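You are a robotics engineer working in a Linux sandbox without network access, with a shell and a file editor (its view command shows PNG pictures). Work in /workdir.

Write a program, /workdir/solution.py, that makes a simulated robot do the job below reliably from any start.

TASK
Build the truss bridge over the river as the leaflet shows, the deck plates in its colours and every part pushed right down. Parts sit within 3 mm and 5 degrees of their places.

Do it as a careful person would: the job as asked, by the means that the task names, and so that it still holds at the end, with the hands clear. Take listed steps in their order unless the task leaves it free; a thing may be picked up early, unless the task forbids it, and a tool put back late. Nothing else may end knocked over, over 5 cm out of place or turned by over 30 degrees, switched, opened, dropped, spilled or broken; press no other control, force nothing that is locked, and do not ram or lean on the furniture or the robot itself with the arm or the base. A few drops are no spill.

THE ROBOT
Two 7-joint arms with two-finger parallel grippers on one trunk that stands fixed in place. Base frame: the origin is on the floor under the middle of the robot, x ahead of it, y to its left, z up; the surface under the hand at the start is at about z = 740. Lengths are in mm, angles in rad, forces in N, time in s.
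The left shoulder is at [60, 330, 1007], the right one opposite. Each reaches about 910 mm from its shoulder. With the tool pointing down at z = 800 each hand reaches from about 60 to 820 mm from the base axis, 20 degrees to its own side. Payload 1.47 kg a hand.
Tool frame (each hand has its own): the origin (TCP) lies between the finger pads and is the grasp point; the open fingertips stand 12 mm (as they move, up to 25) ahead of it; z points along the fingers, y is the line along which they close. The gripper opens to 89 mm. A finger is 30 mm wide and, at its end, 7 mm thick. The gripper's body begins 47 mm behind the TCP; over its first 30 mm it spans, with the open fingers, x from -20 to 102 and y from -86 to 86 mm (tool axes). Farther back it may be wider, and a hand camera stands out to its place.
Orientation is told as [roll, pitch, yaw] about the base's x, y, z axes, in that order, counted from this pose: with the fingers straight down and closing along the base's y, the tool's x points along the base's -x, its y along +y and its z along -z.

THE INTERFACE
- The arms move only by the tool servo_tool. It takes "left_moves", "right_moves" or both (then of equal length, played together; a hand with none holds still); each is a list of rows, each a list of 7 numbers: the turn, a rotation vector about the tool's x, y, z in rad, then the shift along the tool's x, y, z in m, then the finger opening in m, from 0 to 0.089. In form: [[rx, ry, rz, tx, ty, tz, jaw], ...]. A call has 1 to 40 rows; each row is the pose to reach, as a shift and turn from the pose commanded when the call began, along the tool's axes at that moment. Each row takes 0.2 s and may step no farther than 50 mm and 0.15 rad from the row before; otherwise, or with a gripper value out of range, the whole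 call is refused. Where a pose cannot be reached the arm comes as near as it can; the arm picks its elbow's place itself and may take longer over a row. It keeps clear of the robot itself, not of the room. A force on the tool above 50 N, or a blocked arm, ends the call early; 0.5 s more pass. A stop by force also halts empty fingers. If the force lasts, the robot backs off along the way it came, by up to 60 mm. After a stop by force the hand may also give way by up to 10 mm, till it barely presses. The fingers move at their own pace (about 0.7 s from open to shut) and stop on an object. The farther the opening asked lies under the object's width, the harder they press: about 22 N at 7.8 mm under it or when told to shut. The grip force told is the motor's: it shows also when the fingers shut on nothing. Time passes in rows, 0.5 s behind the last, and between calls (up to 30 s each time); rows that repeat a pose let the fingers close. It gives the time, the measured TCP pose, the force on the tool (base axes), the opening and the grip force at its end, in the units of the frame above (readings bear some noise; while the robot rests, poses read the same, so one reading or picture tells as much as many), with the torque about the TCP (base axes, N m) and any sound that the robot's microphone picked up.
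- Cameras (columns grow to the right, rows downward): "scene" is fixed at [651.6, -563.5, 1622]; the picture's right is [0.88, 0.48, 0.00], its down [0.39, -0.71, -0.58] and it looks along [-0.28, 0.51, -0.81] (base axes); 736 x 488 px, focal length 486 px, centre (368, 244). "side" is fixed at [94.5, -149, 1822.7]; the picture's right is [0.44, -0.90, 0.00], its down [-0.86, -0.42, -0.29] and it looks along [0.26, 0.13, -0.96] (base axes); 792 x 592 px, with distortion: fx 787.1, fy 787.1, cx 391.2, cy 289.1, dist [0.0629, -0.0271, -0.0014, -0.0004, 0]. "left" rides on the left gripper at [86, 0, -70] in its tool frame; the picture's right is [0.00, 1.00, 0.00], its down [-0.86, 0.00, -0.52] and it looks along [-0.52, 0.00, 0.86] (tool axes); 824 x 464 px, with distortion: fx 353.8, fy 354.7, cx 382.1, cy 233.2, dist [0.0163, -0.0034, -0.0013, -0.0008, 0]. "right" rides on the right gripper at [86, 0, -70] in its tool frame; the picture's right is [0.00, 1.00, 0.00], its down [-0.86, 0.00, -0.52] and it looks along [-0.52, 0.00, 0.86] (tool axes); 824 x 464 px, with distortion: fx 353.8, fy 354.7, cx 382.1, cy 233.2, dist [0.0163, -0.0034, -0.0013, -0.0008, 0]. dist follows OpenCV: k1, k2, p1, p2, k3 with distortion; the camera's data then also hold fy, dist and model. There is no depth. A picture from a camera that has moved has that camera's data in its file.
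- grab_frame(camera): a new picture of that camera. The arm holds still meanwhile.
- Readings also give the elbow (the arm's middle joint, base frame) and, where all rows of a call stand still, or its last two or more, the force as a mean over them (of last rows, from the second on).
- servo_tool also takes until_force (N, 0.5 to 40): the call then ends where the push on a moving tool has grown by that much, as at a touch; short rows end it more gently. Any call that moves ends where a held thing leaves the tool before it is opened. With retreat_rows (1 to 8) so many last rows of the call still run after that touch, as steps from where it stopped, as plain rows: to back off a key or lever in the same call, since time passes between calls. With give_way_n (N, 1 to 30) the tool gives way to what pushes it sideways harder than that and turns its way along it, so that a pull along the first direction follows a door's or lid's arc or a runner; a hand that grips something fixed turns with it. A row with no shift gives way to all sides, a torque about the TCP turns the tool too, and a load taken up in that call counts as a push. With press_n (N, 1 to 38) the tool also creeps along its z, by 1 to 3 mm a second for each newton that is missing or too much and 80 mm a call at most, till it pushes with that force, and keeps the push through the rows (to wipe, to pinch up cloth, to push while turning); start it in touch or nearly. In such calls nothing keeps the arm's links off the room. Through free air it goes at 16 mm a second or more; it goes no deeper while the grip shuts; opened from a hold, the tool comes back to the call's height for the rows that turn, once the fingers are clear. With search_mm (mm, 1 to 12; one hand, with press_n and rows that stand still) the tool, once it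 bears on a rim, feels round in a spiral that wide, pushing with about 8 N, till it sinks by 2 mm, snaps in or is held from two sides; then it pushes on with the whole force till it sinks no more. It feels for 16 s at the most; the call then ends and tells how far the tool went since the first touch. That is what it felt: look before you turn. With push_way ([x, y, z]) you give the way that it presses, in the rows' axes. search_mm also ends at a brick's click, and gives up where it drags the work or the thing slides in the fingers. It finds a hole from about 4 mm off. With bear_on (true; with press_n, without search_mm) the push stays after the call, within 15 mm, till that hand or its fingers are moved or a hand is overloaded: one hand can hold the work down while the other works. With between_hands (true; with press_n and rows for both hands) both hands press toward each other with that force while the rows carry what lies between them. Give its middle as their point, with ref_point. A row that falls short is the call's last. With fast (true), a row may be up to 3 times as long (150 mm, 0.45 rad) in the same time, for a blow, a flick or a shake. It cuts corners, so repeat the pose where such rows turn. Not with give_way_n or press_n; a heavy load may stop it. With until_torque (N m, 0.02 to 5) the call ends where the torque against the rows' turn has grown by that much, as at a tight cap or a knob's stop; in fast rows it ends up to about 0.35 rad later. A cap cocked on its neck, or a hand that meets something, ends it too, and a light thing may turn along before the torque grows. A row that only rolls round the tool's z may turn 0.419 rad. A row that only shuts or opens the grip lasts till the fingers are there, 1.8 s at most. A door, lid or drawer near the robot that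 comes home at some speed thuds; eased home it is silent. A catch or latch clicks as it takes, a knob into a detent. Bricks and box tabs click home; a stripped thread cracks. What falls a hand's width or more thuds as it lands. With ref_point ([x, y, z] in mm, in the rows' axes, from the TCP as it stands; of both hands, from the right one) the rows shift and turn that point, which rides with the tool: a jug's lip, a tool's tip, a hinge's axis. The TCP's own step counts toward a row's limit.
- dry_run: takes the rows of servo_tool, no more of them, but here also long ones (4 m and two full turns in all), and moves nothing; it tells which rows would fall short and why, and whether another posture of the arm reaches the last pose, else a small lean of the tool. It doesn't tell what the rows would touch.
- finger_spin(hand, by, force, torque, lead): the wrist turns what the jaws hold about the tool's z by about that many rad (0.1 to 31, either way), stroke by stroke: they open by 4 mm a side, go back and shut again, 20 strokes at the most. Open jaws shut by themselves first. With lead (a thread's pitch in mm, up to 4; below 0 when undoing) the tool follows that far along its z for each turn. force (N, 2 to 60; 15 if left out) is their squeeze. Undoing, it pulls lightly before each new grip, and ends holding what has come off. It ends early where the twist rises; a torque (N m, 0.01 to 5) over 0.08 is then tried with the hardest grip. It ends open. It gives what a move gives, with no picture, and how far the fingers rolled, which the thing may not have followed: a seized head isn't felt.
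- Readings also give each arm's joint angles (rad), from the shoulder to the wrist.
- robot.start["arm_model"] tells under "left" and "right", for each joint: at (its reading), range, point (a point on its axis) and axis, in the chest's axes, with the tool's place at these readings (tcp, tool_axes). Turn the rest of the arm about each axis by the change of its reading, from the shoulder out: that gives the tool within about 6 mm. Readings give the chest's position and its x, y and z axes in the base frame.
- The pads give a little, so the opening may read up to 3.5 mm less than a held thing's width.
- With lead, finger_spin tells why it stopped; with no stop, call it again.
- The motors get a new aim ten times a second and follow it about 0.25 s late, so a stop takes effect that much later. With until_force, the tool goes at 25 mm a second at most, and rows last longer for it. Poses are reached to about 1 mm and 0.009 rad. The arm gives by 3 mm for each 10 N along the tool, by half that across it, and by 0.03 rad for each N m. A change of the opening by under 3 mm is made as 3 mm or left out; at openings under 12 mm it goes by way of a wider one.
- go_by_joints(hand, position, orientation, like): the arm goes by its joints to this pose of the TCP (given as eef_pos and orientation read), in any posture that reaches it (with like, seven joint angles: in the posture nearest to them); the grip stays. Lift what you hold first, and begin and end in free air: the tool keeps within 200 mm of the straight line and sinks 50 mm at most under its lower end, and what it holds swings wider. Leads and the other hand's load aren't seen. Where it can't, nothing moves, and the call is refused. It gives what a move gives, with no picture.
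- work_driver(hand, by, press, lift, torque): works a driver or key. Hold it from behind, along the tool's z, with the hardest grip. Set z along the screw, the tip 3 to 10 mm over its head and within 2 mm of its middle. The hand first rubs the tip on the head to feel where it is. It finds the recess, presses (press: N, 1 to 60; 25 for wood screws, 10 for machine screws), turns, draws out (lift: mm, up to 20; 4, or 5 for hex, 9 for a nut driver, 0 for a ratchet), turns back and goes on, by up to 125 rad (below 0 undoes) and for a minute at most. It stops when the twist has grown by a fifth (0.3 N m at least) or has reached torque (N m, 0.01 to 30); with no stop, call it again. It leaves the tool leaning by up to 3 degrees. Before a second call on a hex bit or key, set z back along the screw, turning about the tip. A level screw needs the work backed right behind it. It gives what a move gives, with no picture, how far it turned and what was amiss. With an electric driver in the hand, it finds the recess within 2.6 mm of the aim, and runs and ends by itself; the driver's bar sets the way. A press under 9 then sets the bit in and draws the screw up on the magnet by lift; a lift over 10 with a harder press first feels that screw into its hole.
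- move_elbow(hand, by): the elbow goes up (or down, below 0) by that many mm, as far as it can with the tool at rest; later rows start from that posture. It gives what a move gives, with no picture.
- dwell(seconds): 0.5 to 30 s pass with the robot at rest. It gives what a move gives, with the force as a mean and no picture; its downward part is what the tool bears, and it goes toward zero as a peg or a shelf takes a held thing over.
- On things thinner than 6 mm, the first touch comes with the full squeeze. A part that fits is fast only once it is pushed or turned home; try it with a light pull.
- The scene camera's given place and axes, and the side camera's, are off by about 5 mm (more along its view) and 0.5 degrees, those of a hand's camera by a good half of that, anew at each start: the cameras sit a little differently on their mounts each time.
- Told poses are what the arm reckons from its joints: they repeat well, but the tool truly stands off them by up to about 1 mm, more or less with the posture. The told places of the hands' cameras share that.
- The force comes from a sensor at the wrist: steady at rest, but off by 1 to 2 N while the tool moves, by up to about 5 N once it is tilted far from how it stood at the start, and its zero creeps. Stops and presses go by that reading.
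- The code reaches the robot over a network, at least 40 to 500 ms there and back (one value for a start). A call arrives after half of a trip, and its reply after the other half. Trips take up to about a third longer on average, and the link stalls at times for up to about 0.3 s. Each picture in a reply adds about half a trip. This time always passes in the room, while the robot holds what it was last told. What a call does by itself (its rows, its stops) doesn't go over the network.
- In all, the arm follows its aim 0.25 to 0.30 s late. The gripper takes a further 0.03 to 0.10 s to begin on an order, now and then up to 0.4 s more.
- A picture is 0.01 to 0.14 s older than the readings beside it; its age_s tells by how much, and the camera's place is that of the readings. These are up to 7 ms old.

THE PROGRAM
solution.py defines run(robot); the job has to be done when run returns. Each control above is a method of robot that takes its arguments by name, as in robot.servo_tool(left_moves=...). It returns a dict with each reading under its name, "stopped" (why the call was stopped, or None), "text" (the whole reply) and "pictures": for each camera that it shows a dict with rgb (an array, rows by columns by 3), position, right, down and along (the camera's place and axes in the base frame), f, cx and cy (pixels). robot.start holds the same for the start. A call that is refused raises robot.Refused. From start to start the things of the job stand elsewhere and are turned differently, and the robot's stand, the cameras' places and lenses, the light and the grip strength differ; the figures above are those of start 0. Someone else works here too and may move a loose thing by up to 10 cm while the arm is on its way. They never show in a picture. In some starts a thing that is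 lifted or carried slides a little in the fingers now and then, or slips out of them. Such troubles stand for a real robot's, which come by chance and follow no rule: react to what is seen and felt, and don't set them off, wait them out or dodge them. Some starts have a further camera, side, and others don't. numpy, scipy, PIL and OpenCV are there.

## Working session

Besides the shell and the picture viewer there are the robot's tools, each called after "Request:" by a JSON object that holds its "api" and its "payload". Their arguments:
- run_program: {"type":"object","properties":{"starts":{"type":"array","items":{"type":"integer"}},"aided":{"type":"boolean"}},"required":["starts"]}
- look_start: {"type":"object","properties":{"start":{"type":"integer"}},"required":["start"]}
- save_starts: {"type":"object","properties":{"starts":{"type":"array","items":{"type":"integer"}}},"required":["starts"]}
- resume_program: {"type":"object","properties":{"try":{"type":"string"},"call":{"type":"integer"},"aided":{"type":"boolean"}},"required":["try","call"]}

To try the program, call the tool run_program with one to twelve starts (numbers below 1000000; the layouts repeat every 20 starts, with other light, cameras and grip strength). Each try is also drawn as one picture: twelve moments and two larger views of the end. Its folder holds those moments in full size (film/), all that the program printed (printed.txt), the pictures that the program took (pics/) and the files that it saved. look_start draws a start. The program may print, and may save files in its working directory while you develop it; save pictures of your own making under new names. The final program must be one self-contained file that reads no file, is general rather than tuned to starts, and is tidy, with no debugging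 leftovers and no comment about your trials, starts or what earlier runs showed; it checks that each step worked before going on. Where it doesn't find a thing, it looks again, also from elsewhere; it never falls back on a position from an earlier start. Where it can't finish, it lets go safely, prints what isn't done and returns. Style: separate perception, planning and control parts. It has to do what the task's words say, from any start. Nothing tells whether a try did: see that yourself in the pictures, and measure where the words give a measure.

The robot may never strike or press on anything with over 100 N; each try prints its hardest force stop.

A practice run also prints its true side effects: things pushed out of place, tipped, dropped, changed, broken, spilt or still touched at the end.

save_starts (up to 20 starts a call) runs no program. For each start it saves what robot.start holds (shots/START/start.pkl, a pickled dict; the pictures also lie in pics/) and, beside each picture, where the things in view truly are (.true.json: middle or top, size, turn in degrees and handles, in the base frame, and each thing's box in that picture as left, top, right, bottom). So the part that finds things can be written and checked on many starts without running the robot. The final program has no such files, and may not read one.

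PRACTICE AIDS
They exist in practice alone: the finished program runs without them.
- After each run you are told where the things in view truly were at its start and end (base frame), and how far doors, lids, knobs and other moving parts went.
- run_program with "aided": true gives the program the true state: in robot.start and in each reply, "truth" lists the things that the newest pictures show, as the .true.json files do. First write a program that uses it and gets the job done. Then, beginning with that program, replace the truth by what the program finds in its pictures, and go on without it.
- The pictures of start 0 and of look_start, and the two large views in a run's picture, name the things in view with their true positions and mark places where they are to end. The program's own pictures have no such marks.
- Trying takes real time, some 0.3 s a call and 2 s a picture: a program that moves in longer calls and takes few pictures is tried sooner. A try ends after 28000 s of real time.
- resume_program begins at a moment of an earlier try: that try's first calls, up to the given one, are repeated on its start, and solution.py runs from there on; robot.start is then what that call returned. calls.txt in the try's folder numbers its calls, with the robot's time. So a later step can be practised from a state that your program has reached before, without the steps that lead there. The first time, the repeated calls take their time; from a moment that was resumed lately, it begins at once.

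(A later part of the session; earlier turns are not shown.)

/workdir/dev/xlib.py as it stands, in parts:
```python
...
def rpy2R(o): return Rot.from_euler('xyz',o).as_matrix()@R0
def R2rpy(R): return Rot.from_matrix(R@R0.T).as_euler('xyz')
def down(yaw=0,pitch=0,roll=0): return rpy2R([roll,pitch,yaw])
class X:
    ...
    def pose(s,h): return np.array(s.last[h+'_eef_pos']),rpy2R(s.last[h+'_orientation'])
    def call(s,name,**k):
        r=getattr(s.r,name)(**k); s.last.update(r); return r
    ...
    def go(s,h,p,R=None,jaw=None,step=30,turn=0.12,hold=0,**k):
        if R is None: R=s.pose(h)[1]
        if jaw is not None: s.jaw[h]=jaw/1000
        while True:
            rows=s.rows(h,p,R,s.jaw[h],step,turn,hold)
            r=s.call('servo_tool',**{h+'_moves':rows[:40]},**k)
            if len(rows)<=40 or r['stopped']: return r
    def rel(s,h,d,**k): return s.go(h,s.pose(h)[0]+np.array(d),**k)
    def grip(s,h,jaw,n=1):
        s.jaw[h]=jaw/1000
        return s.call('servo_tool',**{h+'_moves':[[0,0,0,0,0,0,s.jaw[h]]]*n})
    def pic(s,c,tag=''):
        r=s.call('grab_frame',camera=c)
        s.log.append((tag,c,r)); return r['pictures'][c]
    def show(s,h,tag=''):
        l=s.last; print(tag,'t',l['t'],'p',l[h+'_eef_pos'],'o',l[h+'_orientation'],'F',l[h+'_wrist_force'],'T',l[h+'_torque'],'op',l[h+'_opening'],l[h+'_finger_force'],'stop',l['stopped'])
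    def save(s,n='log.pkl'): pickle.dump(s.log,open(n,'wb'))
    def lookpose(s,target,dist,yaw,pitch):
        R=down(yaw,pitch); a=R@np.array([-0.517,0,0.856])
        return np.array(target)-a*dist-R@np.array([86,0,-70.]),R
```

Request:
{"api": "run_program", "payload": {"starts": [0], "aided": true}}

```text
start 0: the program ran to its end; ended at 61 s after 54 calls; force stops 0; side effects: none; picture: runs/003_start0/film.png
truly, at the start (base frame, mm): bridge pier middle [470.0, 295.0, 782.0], turned -90.0 degrees; bridge pier middle [476.0, -255.0, 780.0], turned -132.0 degrees; pegged girder middle [269.0, 60.0, 760.0], turned -90.0 degrees; deck plate middle [312.0, -389.0, 745.0], turned 70.0 degrees; deck plate middle [313.0, 414.0, 756.0], turned 69.0 degrees; deck plate middle [409.0, 382.0, 756.0], turned 38.0 degrees; deck plate middle [565.0, -327.0, 751.0], turned 166.0 degrees; deck plate middle [371.0, -172.0, 756.0], turned 104.0 degrees; deck plate middle [628.0, 334.0, 745.0], turned 116.0 degrees; side truss middle [473.0, 60.0, 798.0], turned -90.0 degrees; side truss middle [523.0, 60.0, 798.0], turned -90.0 degrees; notched tie middle [341.0, 265.0, 759.0], turned 101.0 degrees; notched tie middle [320.0, 327.0, 759.0], turned -90.0 degrees; notched tie middle [559.0, -241.0, 748.0], turned 2.0 degrees; river base middle [370.0, 60.0, 758.0], turned -90.0 degrees; bridge project board middle [395.0, 60.0, 752.0], turned -90.0 degrees
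truly, at the end (base frame, mm): bridge pier middle [470.0, 295.0, 782.0], turned -90.0 degrees; bridge pier middle [476.0, -255.0, 780.0], turned -132.0 degrees; pegged girder middle [269.0, 60.0, 760.0], turned -90.0 degrees; deck plate middle [312.0, -389.0, 745.0], turned 70.0 degrees; deck plate middle [313.0, 414.0, 756.0], turned 69.0 degrees; deck plate middle [409.0, 382.0, 756.0], turned 38.0 degrees; deck plate middle [565.0, -327.0, 751.0], turned 166.0 degrees; deck plate middle [371.0, -172.0, 756.0], turned 104.0 degrees; deck plate middle [628.0, 334.0, 745.0], turned 116.0 degrees; side truss middle [473.0, 60.0, 798.0], turned -90.0 degrees; side truss middle [523.0, 60.0, 798.0], turned -90.0 degrees; notched tie middle [341.0, 265.0, 759.0], turned 101.0 degrees; notched tie middle [320.0, 327.0, 759.0], turned -90.0 degrees; notched tie middle [559.0, -241.0, 748.0], turned 2.0 degrees; folded blue t-shirt middle [580.0, 601.0, 771.0], turned -89.0 degrees; folded blue t-shirt middle [590.0, 605.0, 750.0], turned -91.0 degrees
[0.01, -0.04, 0.03] op 88.8 0.1 stop None
   want [321.5 330.4 838.2]
plate t 59.9 p [407.4, 381.1, 835.5] o [-0.002, 0.003, 0.0] F [-0.4, -0.2, -0.1] T [0.04, -0.06, 0.01] op 88.8 0.1 stop None
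   want [407.1 382.  835.5]
taken
[{'name': 'bridge pier', 'centre': [470.0, 295.0, 782.0], 'size': [32.0, 88.0, 58.0], 'yaw': -90.0, 'tilt': 0, 'foot_top_z': [753.0, 811.0]}, {'name': 'bridge pier', 'centre': [476.0, -255.0, 780.0], 'size': [32.0, 88.0, 58.0], 'yaw': -132.0, 'tilt': 0, 'foot_top_z': [751.0, 809.0]}, {'name': 'pegged girder', 'centre': [269.0, 60.0, 760.0], 'size': [270.0, 46.0, 18.0], 'yaw': -90.0, 'tilt': 0, 'foot_top_z': [751.0, 769.0]}, {'name': 'deck plate', 'centre': [312.0, -389.0, 745.0], 'size': [42.0, 50.0, 10.0], 'yaw': 70.0, 'tilt': 0, 'foot_top_z': [740.0, 750.0]}, {'name': 'deck plate', 'centre': [313.0, 414.0, 756.0], 'size': [42.0, 50.0, 10.0], 'yaw': 69.0, 'tilt': 0, 'foot_top_z': [751.0, 761.0]}, {'name': 'deck plate', 'centre': [409.0, 382.0, 756.0], 'size': [42.0, 50.0, 10.0], 'yaw': 38.0, 'tilt': 0, 'foot_top_z': [751.0, 761.0]}, {'name': 'deck plate', 'centre': [565.0, -327.0, 751.0], 'size': [42.0, 50.0, 10.0], 'yaw': 166.0, 'tilt': 18, 'foot_top_z': [740.0, 762.0]}, {'name': 'deck plate', 'centre': [371.0, -172.0, 756.0], 'size': [42.0, 50.0, 10.0], 'yaw': 104.0, 'tilt': 0, 'foot_top_z': [751.0, 761.0]}, {'name': 'deck plate', 'centre': [628.0, 334.0, 745.0], 'size': [42.0, 50.0, 10.0], 'yaw': 116.0, 'tilt': 0, 'foot_top_z': [740.0, 750.0]}, {'name': 'side truss', 'centre': [473.0, 60.0, 798.0], 'size': [270.0, 6.0, 92.0], 'yaw': -90.0, 'tilt': 0, 'foot_top_z': [752.0, 844.0]}, {'name': 'side truss', 'centre': [523.0, 60.0, 798.0], 'size': [270.0, 6.0, 92.0], 'yaw': -90.0, 'tilt': 0, 'foot_top_z': [752.0, 844.0]}, {'name': 'notched tie', 'centre': [341.0, 265.0, 759.0], 'size': [12.0, 88.0, 16.0], 'yaw': 101.0, 'tilt': 0, 'foot_top_z': [751.0, 767.0]}, {'name': 'notched tie', 'centre': [320.0, 327.0, 759.0], 'size': [12.0, 88.0, 16.0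], 'yaw': -90.0, 'tilt': 0, 'foot_top_z': [751.0, 767.0]}, {'name': 'notched tie', 'centre': [559.0, -241.0, 748.0], 'size': [12.0, 88.0, 16.0], 'yaw': 2.0, 'tilt': 0, 'foot_top_z': [740.0, 756.0]}, {'name': 'folded blue t-shirt', 'centre': [580.0, 601.0, 771.0], 'size': [189.0, 229.0, 21.0], 'yaw': -89.0, 'tilt': 0, 'foot_top_z': [761.0, 782.0]}, {'name': 'folded blue t-shirt', 'centre': [590.0, 605.0, 750.0], 'size': [189.0, 229.0, 21.0], 'yaw': -91.0, 'tilt': 0, 'foot_top_z': [738.0, 762.0]}]
```

```bash
cd /workdir; ls runs/003_start0 runs/003_start0/pics | head -50; head -c 3500 runs/003_start0/printed.txt; head -20 runs/003_start0/calls.txt | cut -c1-200
```

```text
runs/003_start0:
calls.txt
film
film.png
log.pkl
pics
printed.txt
solution.py

runs/003_start0/pics:
000_left.json
000_left.png
000_right.json
000_right.png
000_scene.json
000_scene.png
000_side.json
000_side.png
006_left.json
006_left.png
010_left.json
010_left.png
015_left.json
015_left.png
019_left.json
019_left.png
024_left.json
024_left.png
029_left.json
029_left.png
034_left.json
034_left.png
038_left.json
038_left.png
043_left.json
043_left.png
048_left.json
048_left.png
053_left.json
053_left.png
058_left.json
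058_left.png
063_left.json
063_left.png
064_scene.json
064_scene.png
t: 2.1
left_eef_pos: [439.1, 144.3, 1032.0]
left_orientation: [0.0, 0.002, 0.0]
left_wrist_force: [-0.2, 0.0, -0.1]
left_torque: [0.01, -0.02, 0.0]
left_opening: 88.8
left_finger_force: 0.0
left_joint angles: [0.703, -0.194, -0.227, 2.056, -0.045, 1.278, -2.648]
left_elbow: [63.1, 343.0, 1303.9]
right_eef_pos: [399.2, -400.6, 1049.8]
right_orientation: [0.003, 0.0, 0.002]
right_wrist_force: [0.1, 0.2, 0.0]
right_torque: [-0.03, 0.01, 0.0]
right_opening: 88.8
right_finger_force: 0.0
right_joint angles: [1.11, -0.897, -0.869, 2.185, -0.639, 1.621, -2.707]
right_elbow: [4.0, -534.1, 1216.0]
right joints allow a turn about the tool's z of: [6.283, -1.047]
chest position: [0.1, 0.2, 1007.0]
chest axes: [[1.0, -0.0001, 0.0], [0.0001, 1.0, 0.0], [0.0, 0.0, 1.0]]
['stopped', 'text', 't', 'left_eef_pos', 'left_orientation', 'left_wrist_force', 'left_torque', 'left_opening', 'left_finger_force', 'left_joint angles', 'left_elbow', 'right_eef_pos', 'right_orientation', 'right_wrist_force', 'right_torque', 'right_opening', 'right_finger_force', 'right_joint angles', 'right_elbow', "right joints allow a turn about the tool's z of", 'chest position', 'chest axes', 'truth', 'pictures'] []
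leaf t 5.8 p [528.3, 59.5, 984.3] o [0.007, -0.548, -0.004] F [0.2, -0.2, -0.1] T [0.07, -0.04, 0.06] op 88.8 0.0 stop None
   want [529.   60.  984.8]
leaf2 t 9.4 p [609.2, 140.1, 963.1] o [-0.002, -0.55, 0.002] F [0.1, -0.4, 0.0] T [0.1, -0.04, 0.08] op 88.8 0.2 stop None
   want [608.9 140.  963.4]
leaf3 t 13.4 p [608.0, -21.2, 963.8] o [-0.002, -0.55, 0.002] F [0.0, -0.2, -0.1] T [0.06, -0.06, 0.07] op 88.8 0.1 stop None
   want [608.9 -20.  963.4]
leaf4 t 17.1 p [565.1, -19.4, 933.2] o [-0.002, -0.096, -0.002] F [0.0, -0.3, -0.2] T [0.06, -0.03, 0.02] op 88.8 0.1 stop None
   want [564.6 -20.  933. ]
truss t 21.3 p [393.7, 59.8, 903.7] o [-0.001, -0.397, 0.002] F [0.2, -0.4, 0.0] T [0.09, -0.02, 0.08] op 88.8 0.0 stop None
   want [393.3  60.  904. ]
truss2 t 25.1 p [417.9, 158.7, 876.5] o [-0.002, -0.395, 0.002] F [-0.1, -0.1, 0.0] T [0.06, -0.06, 0.05] op 88.8 0.1 stop None
   want [417.6 160.  876.4]
truss3 t 29.4 p [503.0, 60.5, 941.3] o [0.004, 0.296, 0.0] F [-0.3, -0.2, -0.2] T [0.0, 0.0, -0.04] op 88.8 0.0 stop None
   want [503.3  60.  941.8]
base t 33.9 p [353.4, 160.0, 865.9] o [0.004, 0.003, 0.002] F [-0.2, 0.1, -0.6] T [-0.01, -0.03, 0.01] op 88.8 0.1 stop None
   want [352.6 160.  866.2]
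girder t 38.3 p [261.6, 140.0, 844.0] o [-0.003, 0.003, -0.007] F [-0.2, -0.2, 0.0] T [0.04, -0.03, 0.0] op 88.8 0.1 stop None
   want [261.9 140.  844.1]
pier t 43.3 p [452.5, 295.1, 901.3] o [0.007, 0.0, 0.002] F [-0.4, -0.2, 0.0] T [0.04, -0.05, 0.0] op 88.8 0.0 stop None
   want [452.6 295.  901.2]
pier2 t 48.5 p [452.6, 251.6, 881.6] o [0.002, -0.302, 1.199] F [-0.3, -0.3, -0.3] T [0.09, -0.09, 0.01] op 88.8 0.1 stop None
   want [453.1 251.6 881.5]
tie t 55.1 p [343.0, 316.4, 919.4] o [-0.002, -0.295, -0.895] F [-0.3, -0.1, -0.1] T [0.01, -0.04, 0.03] op 88.8 0.1 stop None
   want [321.5 330.4 838.2]
plate t 59.9 p [407.4, 381.1, 835.5] o [-0.002, 0.003, 0.0] F [-0.4, -0.2, -0.1] T [0.04, -0.06, 0.01] op 88.8 0.1 stop None
   want [407.1 382.  835.5]
taken
[{'name': 'bridge pier', 'centre': [470.0, 295.0, 782.0], 'size': [32.0, 88.0, 58.0], 'yaw': -90.0, 'tilt': 0, 'foot_top_z': [753.0, 811.0]}, {'name': 'bridge pier', 'centre': [476.0, -255.0, 780.0], 'size': [32.0, 88.0, 58.0], 'yaw': -132.0, 'tilt': 0, 'foot_top_z': [751.0, 809.0]}, {'name': 'pegged girder',1 2.1 s servo_tool
2 3.0 s servo_tool
3 4.8 s servo_tool
4 5.8 s servo_tool
5 5.9 s grab_frame
6 7.0 s servo_tool
7 8.5 s servo_tool
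8 9.4 s servo_tool
9 9.5 s grab_frame
10 10.6 s servo_tool
11 12.5 s servo_tool
12 13.4 s servo_tool
13 13.6 s grab_frame
14 14.6 s servo_tool
15 16.2 s servo_tool
16 17.1 s servo_tool
17 17.3 s grab_frame
18 18.3 s servo_tool
19 20.4 s servo_tool
20 21.3 s servo_tool
```

```bash
cd /workdir; cat > mont.py <<'E'
import sys,cv2,numpy as np
def mont(ims,out,cols=2,scale=1.0):
    ims=[cv2.imread(i) if isinstance(i,str) else i for i in ims]
    ims=[cv2.resize(i,None,fx=scale,fy=scale,interpolation=cv2.INTER_CUBIC if scale>1 else cv2.INTER_AREA) for i in ims]
    H=max(i.shape[0] for i in ims);W=max(i.shape[1] for i in ims)
    ims=[cv2.copyMakeBorder(i,0,H-i.shape[0],0,W-i.shape[1],0) for i in ims]
    while len(ims)%cols: ims.append(np.zeros_like(ims[0]))
    cv2.imwrite(out,np.vstack([np.hstack(ims[k:k+cols]) for k in range(0,len(ims),cols)]))
if __name__=='__main__':
    mont(sys.argv[4:],sys.argv[1],int(sys.argv[2]),float(sys.argv[3]))
E
python3 -c "
from mont import *
P='runs/003_start0/pics/%03d_left.png'
mont([cv2.imread(P%k)[::-1,::-1] for k in (6,10,15,19)],'v/a.png')
mont([P%k for k in (24,29,34,38)],'v/b.png')
mont([P%k for k in (43,48,53,58)],'v/c.png')
"
```

```text
(no output)
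```

View /workdir/v/a.png

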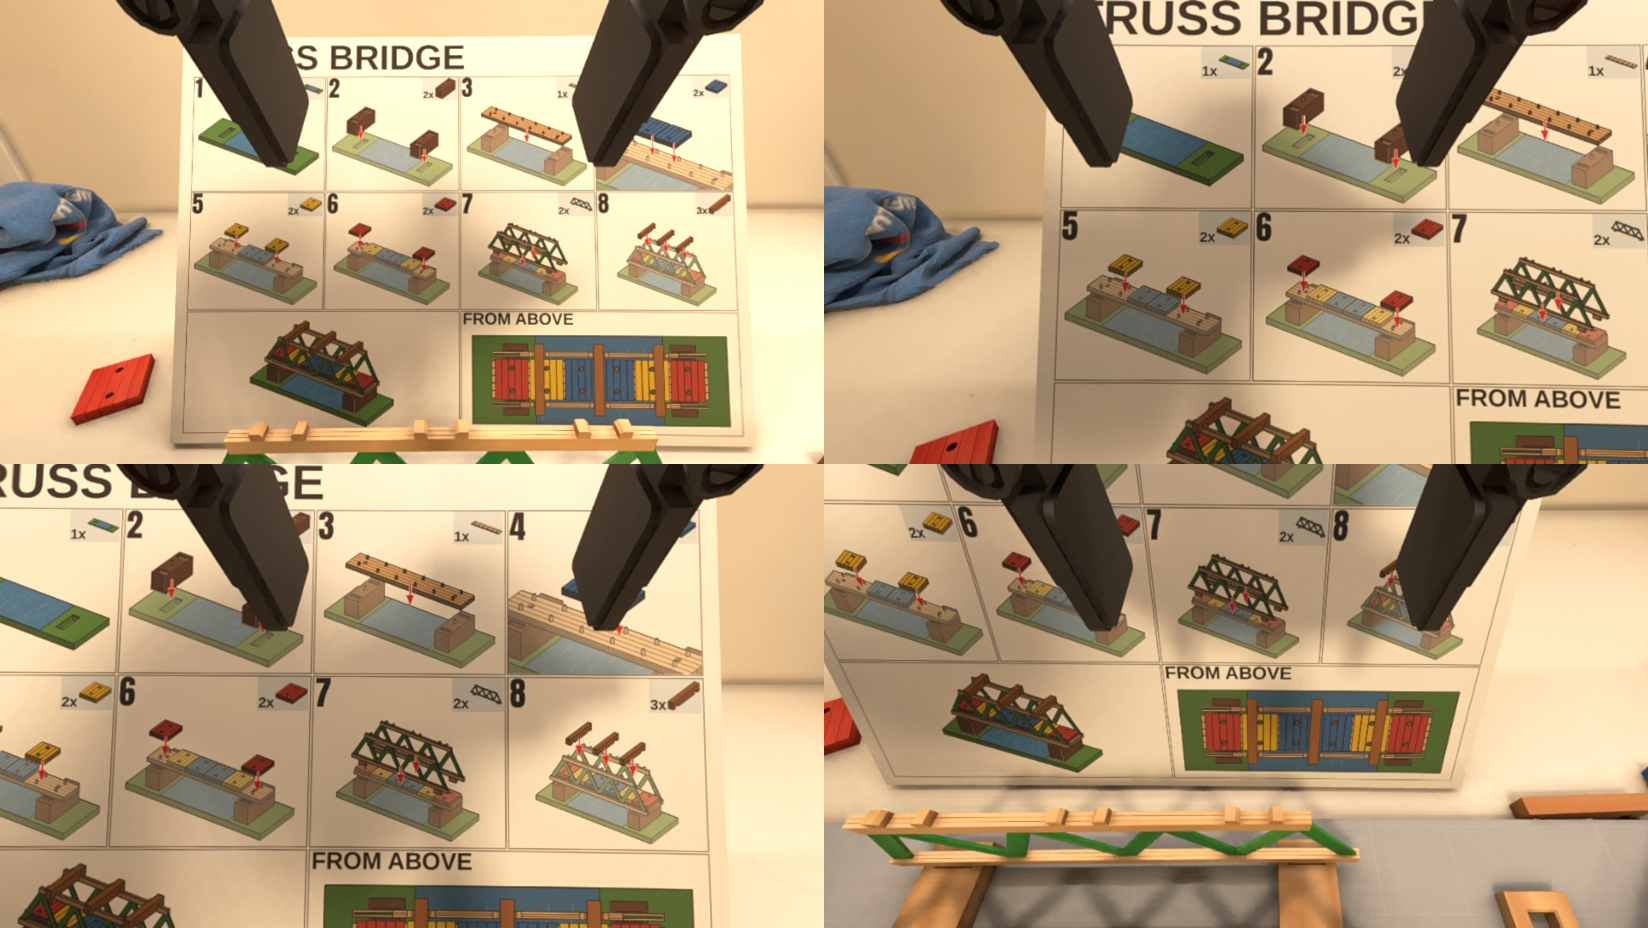

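View /workdir/v/b.png

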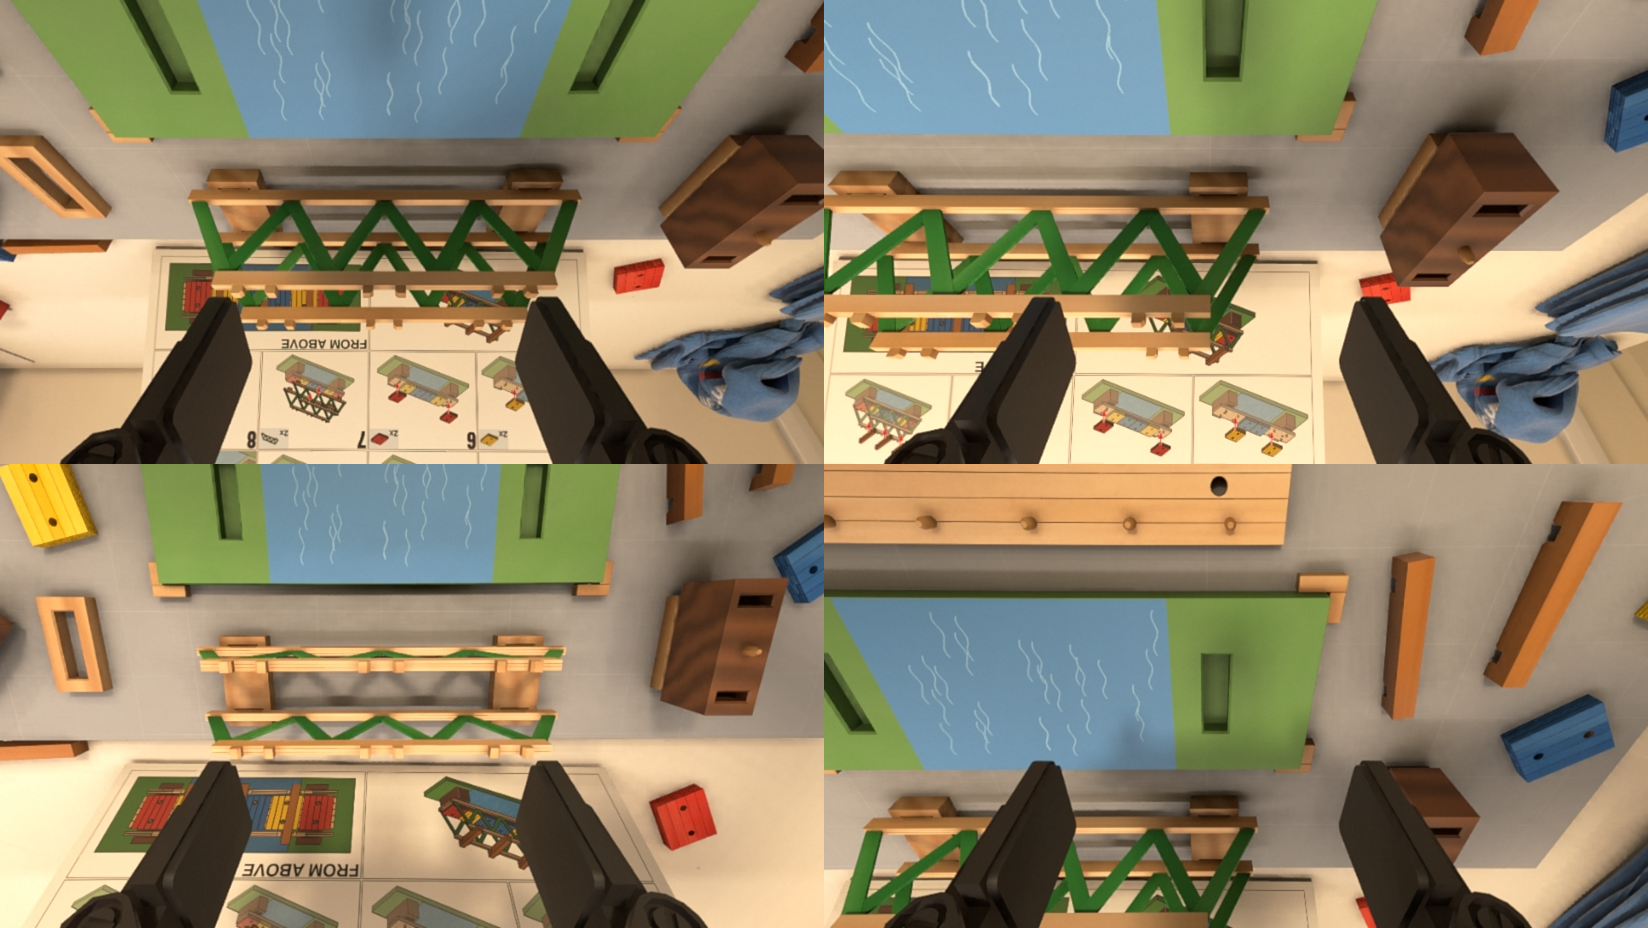

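View /workdir/v/c.png

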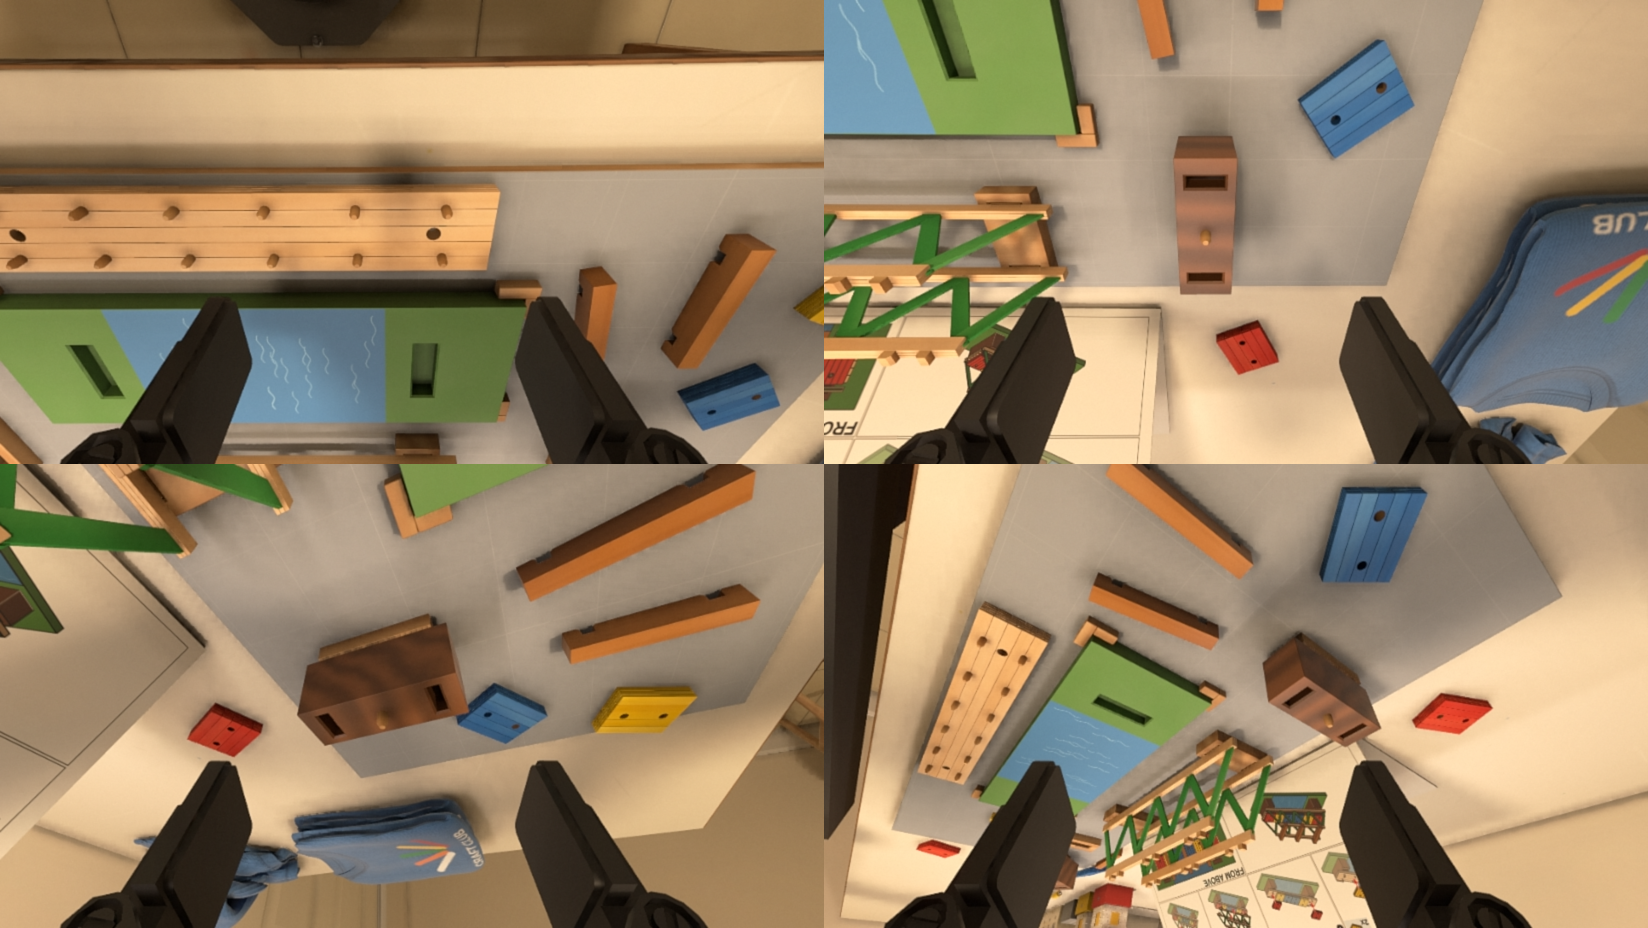

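```bash
cd /workdir; cat > t.py <<'E'
import pickle,cv2,numpy as np
exec(open('dev/xlib.py').read())
from mont import mont
ims=[]
for s in range(20):
    st=pickle.load(open(f'shots/{s}/start.pkl','rb'))
    for h in ('left','right'):
        p=st['pictures'][h]; R=rpy2R(st[h+'_orientation']); t=np.array(st[h+'_eef_pos'])
        g=p['rgb'].max(2)
        m=(g<75).astype(np.uint8); m=cv2.morphologyEx(m,cv2.MORPH_OPEN,np.ones((5,5)))
        n,l=cv2.connectedComponents(m)
        o=[]
        for seed in ((380,200),(380,570)):
            ys,xs=np.nonzero(l==l[seed]); o+= [ys.min(), xs.max() if seed[1]<400 else xs.min()]
        if s<8: print(s,h,(R.T@(p['position']-t)).round(1),(R.T@p['along']).round(4),(R.T@p['right']).round(4),o,p['f'],p['cx'])
    if s<12: ims.append(st['pictures']['left']['rgb'][270:464,60:720,::-1])
mont(ims,'v/a.png',3,0.8)
L=pickle.load(open('runs/003_start0/log.pkl','rb'))
print(L[0][2].keys())
E
python3 t.py
```

```text
0 left [ 87.1  -0.6 -69.7] [-0.5166  0.0017  0.8563] [ 1.7e-03  1.0e+00 -9.0e-04] [np.int64(297), np.int64(250), np.int64(298), np.int64(526)] 353.8 382.1
0 right [ 86.5  -1.3 -69.9] [-0.5171  0.0011  0.8559] [ 7.e-04  1.e+00 -9.e-04] [np.int64(293), np.int64(258), np.int64(292), np.int64(510)] 353.8 382.1
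1 left [ 86.5   0.7 -69.6] [-0.5164  0.0013  0.8563] [-3.0e-04  1.0e+00 -1.6e-03] [np.int64(297), np.int64(250), np.int64(298), np.int64(510)] 353.8 382.1
1 right [ 87.3   0.  -69.8] [-0.5167  0.0016  0.8562] [ 7.0e-04  1.0e+00 -1.5e-03] [np.int64(294), np.int64(241), np.int64(293), np.int64(520)] 353.8 382.1
2 left [ 86.    0.9 -69.8] [-5.17e-01  2.00e-04  8.56e-01] [1.e-03 1.e+00 4.e-04] [np.int64(290), np.int64(254), np.int64(292), np.int64(518)] 353.8 382.1
2 right [ 87.1   0.7 -69.5] [-5.166e-01  4.000e-04  8.563e-01] [2.2e-03 1.0e+00 7.0e-04] [np.int64(292), np.int64(253), np.int64(292), np.int64(521)] 353.8 382.1
3 left [ 86.   -1.  -69.9] [-0.5159 -0.      0.8566] [1.e-04 1.e+00 2.e-04] [np.int64(299), np.int64(244), np.int64(297), np.int64(519)] 353.8 382.1
3 right [ 84.8  -0.4 -69.4] [-5.174e-01  2.000e-04  8.557e-01] [-8.e-04  1.e+00 -8.e-04] [np.int64(295), np.int64(252), np.int64(294), np.int64(506)] 353.8 382.1
4 left [ 85.8  -0.8 -70. ] [-5.164e-01  5.000e-04  8.564e-01] [1.3e-03 1.0e+00 1.0e-04] [np.int64(296), np.int64(241), np.int64(296), np.int64(514)] 353.8 382.1
4 right [ 85.    0.3 -69.6] [-5.160e-01  1.000e-04  8.565e-01] [7.e-04 1.e+00 3.e-04] [np.int64(309), np.int64(234), np.int64(310), np.int64(513)] 353.8 382.1
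5 left [ 87.6  -0.2 -69.8] [-0.5177  0.0015  0.8555] [-4.0e-04  1.0e+00 -2.1e-03] [np.int64(305), np.int64(248), np.int64(309), np.int64(513)] 353.8 382.1
5 right [ 87.1  -1.4 -69.2] [-0.5185  0.001   0.8551] [-5.0e-04  1.0e+00 -1.5e-03] [np.int64(298), np.int64(241), np.int64(296), np.int64(512)] 353.8 382.1
6 left [ 87.2   0.4 -69.8] [-5.158e-01  5.000e-04  8.567e-01] [-8.e-04  1.e+00 -1.e-03] [np.int64(294), np.int64(242), np.int64(292), np.int64(506)] 353.8 382.1
6 right [ 87.3  -0.5 -69.5] [-5.162e-01  2.000e-04  8.565e-01] [4.e-04 1.e+00 0.e+00] [np.int64(302), np.int64(255), np.int64(304), np.int64(521)] 353.8 382.1
7 left [ 86.   -0.7 -69.5] [-0.5154 -0.0011  0.857 ] [-3.3e-03  1.0e+00 -7.0e-04] [np.int64(306), np.int64(244), np.int64(306), np.int64(521)] 353.8 382.1
7 right [ 85.   -0.2 -69.8] [-5.154e-01 -5.000e-04  8.569e-01] [-0.0026  1.     -0.001 ] [np.int64(307), np.int64(255), np.int64(309), np.int64(527)] 353.8 382.1
dict_keys(['stopped', 'text', 'taken', 'truth', 'pictures'])
```

View /workdir/v/a.png

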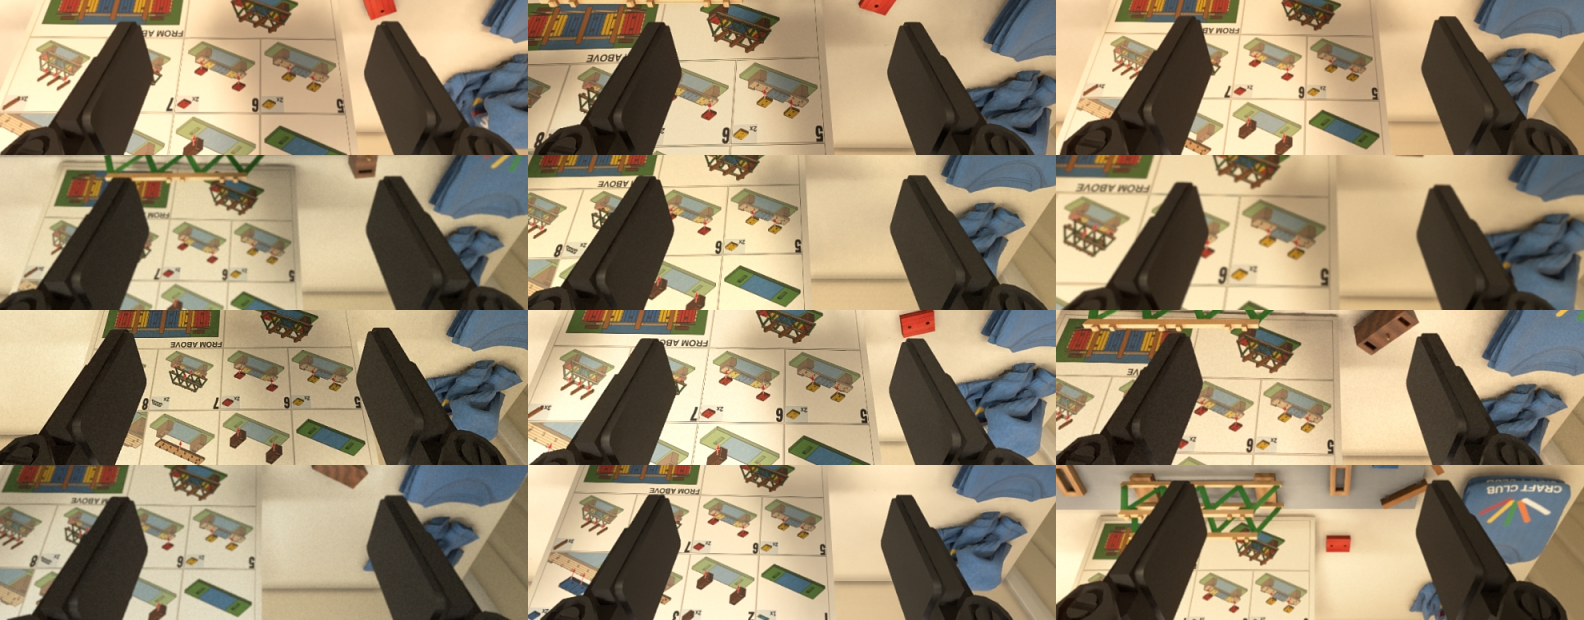

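```bash
cd /workdir; cat > t.py <<'E'
import pickle,cv2,numpy as np,re
exec(open('dev/xlib.py').read())
L=pickle.load(open('runs/003_start0/log.pkl','rb'))
txt=open('runs/003_start0/printed.txt').read()
ms=re.findall(r'^(\w+) t \S+ p (\[.*?\]) o (\[.*?\])',txt,re.M)
for (tag,c,r),(tg,p,o) in zip(L,ms):
    p_=r['pictures'][c]; R=rpy2R(eval(o)); t=np.array(eval(p))
    print(tag,(R.T@(p_['position']-t)).round(1),(R.T@p_['along']).round(4),(R.T@p_['right']).round(4),p_['age_s'])
print(L[0][2]['text'],L[0][2]['taken'])
E
python3 t.py
```

```text
leaf [ 86.9  -0.4 -70.3] [-5.164e-01  2.000e-04  8.563e-01] [4.e-04 1.e+00 2.e-04] 0.044
leaf2 [ 87.2  -0.3 -70.3] [-5.165e-01  7.000e-04  8.563e-01] [-1.e-04  1.e+00 -9.e-04] 0.027
leaf3 [ 87.3  -0.5 -70. ] [-5.166e-01  8.000e-04  8.563e-01] [-1.0e-04  1.0e+00 -1.1e-03] 0.023
leaf4 [ 87.2  -0.9 -70.1] [-0.5165  0.0025  0.8563] [ 0.0017  1.     -0.0019] 0.024
truss [ 87.2  -0.2 -70.3] [-5.163e-01 -2.000e-04  8.564e-01] [2.e-04 1.e+00 3.e-04] 0.031
truss2 [ 87.5  -0.3 -70.3] [-5.158e-01  8.000e-04  8.568e-01] [ 7.e-04  1.e+00 -7.e-04] 0.038
truss3 [ 86.9  -0.6 -69.6] [-0.516   0.0011  0.8565] [ 1.6e-03  1.0e+00 -3.0e-04] 0.035
base [ 87.8  -0.6 -69.8] [-5.179e-01  2.000e-04  8.555e-01] [1.e-03 1.e+00 4.e-04] 0.037
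girder [ 87.4  -0.5 -69.9] [-0.5172  0.0012  0.8559] [ 1.5e-03  1.0e+00 -4.0e-04] 0.04
pier [ 87.3  -0.4 -69.8] [-5.168e-01  8.000e-04  8.561e-01] [1.6e-03 1.0e+00 1.0e-04] 0.041
pier2 [ 87.2   1.5 -69.7] [-5.180e-01  8.000e-04  8.554e-01] [ 9.e-04  1.e+00 -4.e-04] 0.042
tie [ 86.6  -1.2 -69.9] [-5.168e-01 -1.000e-04  8.561e-01] [4.e-04 1.e+00 3.e-04] 0.027
plate [ 87.3  -0.5 -69.7] [-0.5176  0.0014  0.8557] [ 1.8e-03  1.0e+00 -6.0e-04] 0.036
taken 
```

```bash
cd /workdir; cat > t.py <<'E'
import pickle,cv2,numpy as np,re
from mont import mont
L=pickle.load(open('runs/003_start0/log.pkl','rb'))
P={t:r['pictures'][c] for t,c,r in L}
def crop(t,x0,y0,x1,y1,s): return cv2.resize(P[t]['rgb'][y0:y1,x0:x1,::-1],None,fx=s,fy=s,interpolation=cv2.INTER_CUBIC)
mont([crop('truss2',270,160,470,370,3.5),crop('pier2',280,120,480,300,3.5),crop('girder',330,180,540,400,3.5),crop('pier2',500,0,780,210,2.6)],'v/a.png')
E
python3 t.py
```

```text
(no output)
```

View /workdir/v/a.png

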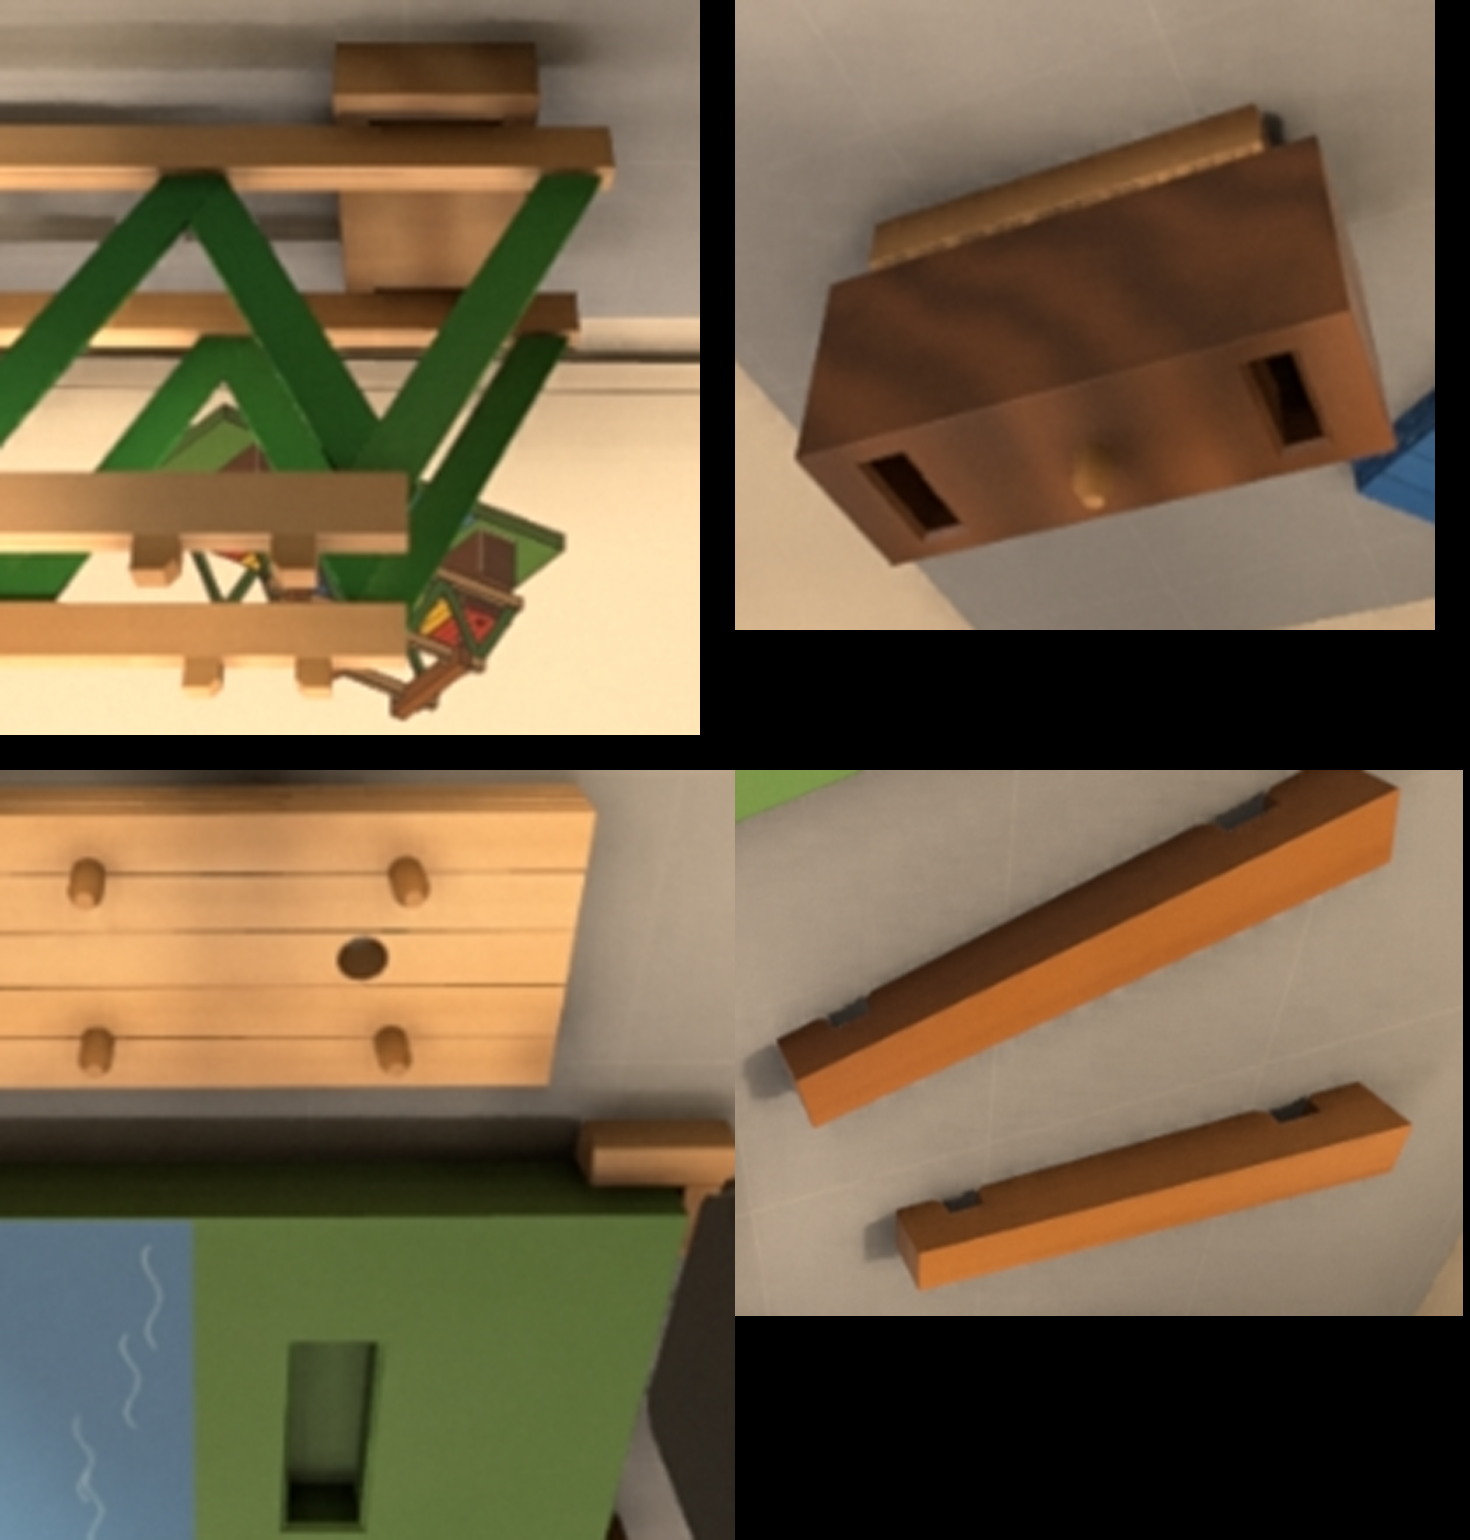

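```bash
cd /workdir; python3 - <<'E'
s=open('dev/xlib.py').read()
s=s.replace("s.log.append((tag,c,r)); return r['pictures'][c]","s.log.append((tag,c,r['pictures'][c],{k:v for k,v in s.last.items() if k not in('pictures','text','arm_model','truth')},r.get('truth'))); return r['pictures'][c]")
s+='''
    def fly(s,h,p,R,z=930,**k):
        p0,Ra=s.pose(h)
        if p0[2]<z-2: s.go(h,[p0[0],p0[1],z])
        y0=s.yaw.get(h,0); y1=R2rpy(R)[2]; y1=(y1+1.0)%(2*np.pi)-1.0
        if abs(y1-y0)>2.5: s.go(h,s.pose(h)[0],down((y0+y1)/2))
        s.yaw[h]=y1
        s.go(h,[p[0],p[1],max(p[2],z)],R,**k)
        return s.go(h,p,R)
    yaw={}
'''
open('dev/xlib.py','w').write(s)
E
cat > dev/e2.py <<'E'
def run(robot):
    x=X(robot); pi=np.pi
    B=np.array([370,60,765.])
    park={'left':[350,420,1000],'right':[350,-300,1000]}
    for h,o in (('right','left'),('left','right')):
        x.fly(o,park[o],down(0))
        for i,(dy,d,yaw,pitch) in enumerate([(0,290,0,0.2),(100,210,0,0),(-100,210,0,0),(0,240,pi/2,0),(-60,230,pi/2,0.3),(0,240,pi,0.1),(80,220,pi,0),(0,240,1.5*pi,0)]):
            p,R=x.lookpose(B+[0,dy,0],d,yaw,pitch)
            x.fly(h,p,R,z=900); x.show(h,f'cal{i}'); x.pic(h,f'cal{i}')
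        x.fly(h,park[h],down(0))
    h='left'
    x.fly(h,[270,-50+270,800],down(0))
    x.go(h,[255,250,800],down(pi/2))
    x.yaw[h]=pi/2
    x.go(h,[200,250,800],down(pi/2))
    x.go(h,[200,250,800],down(0)); x.yaw[h]=0
    for w in (89,70,50,32,16,6,0):
        x.grip(h,w,4); x.go(h,[205,250,775])
        x.go(h,[205,250,745],until_force=4,step=3); x.show(h,f'touch{w}')
        x.call('dwell',seconds=0.5); x.show(h,'   ')
        x.go(h,[205,250,790])
    x.fly(h,[400,100,1000],down(0))
    for w in (89,70,50,32,16,6,0):
        x.grip(h,w,4); x.pic(h,f'own{w}')
    def views(tag,t,ds=((200,-1.03),(190,-1.45))):
        for j,(d,pitch) in enumerate(ds):
            p,R=x.lookpose(t,d,pi/2,pitch)
            x.go('right',p,R); x.show('right',tag); x.pic('right',f'{tag}_{j}')
    x.fly('right',[400,-200,1000],down(pi/2))
    x.grip(h,89,4); views('gside',[380,100,1050],((300,-1.03),))
    x.go(h,[400,100,1000],down(pi/2)); x.yaw[h]=pi/2
    x.go(h,[400,100,1000],down(pi)); x.go(h,[400,100,1000],down(1.5*pi)); x.yaw[h]=1.5*pi
    for w in (89,50,32,12):
        x.grip(h,w,4); views(f'gfront{w}',[400,100,1050],((250,-1.03),))
    x.go('right',[400,-200,1000]); x.go('right',park['right'],down(pi/2))
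    def inspect(tag,c,yaw,op,zt,show,dz,ds=((200,-1.03),(190,-1.45))):
        x.grip(h,op,3); x.fly(h,[c[0],c[1],zt+40],down(yaw),z=980); x.pic(h,tag+'_pre'); x.go(h,[c[0],c[1],zt],step=15); x.grip(h,0,3); x.show(h,tag+' grip')
        x.go(h,[c[0],c[1],zt+30],step=10); x.show(h,tag+' lift'); x.pic(h,tag+'_held')
        for j,sy in enumerate(show):
            x.fly(h,[380,100,1020],down(sy),z=1000)
            views(f'{tag}{j}',[380,100,1020-dz],ds)
            x.go('right',[380,-220,1000])
        x.fly(h,[c[0],c[1],zt+20],down(yaw),z=1000); x.go(h,[c[0],c[1],zt+20]); x.go(h,[c[0],c[1],zt-2],step=3,until_force=5); x.show(h,tag+' down'); x.grip(h,op,3); x.rel(h,[0,0,40])
    inspect('pier',[470,295],0,55,806,(0,pi/2),25)
    inspect('tie',[320,327],0,35,778,(0,),20)
    inspect('plate',[409,382],np.radians(38),70,774,(0,),15,((190,-1.45),(190,-1.9)))
    inspect('girder',[269,60],pi/2,66,774,(0,),15,((230,-1.45),(230,-1.9)))
    inspect('truss',[473,60],pi/2,25,845,(0,),45,((240,-1.03),(240,-1.45)))
    x.save()
E
cat dev/xlib.py dev/e2.py > solution.py
```

```text
(no output)
```

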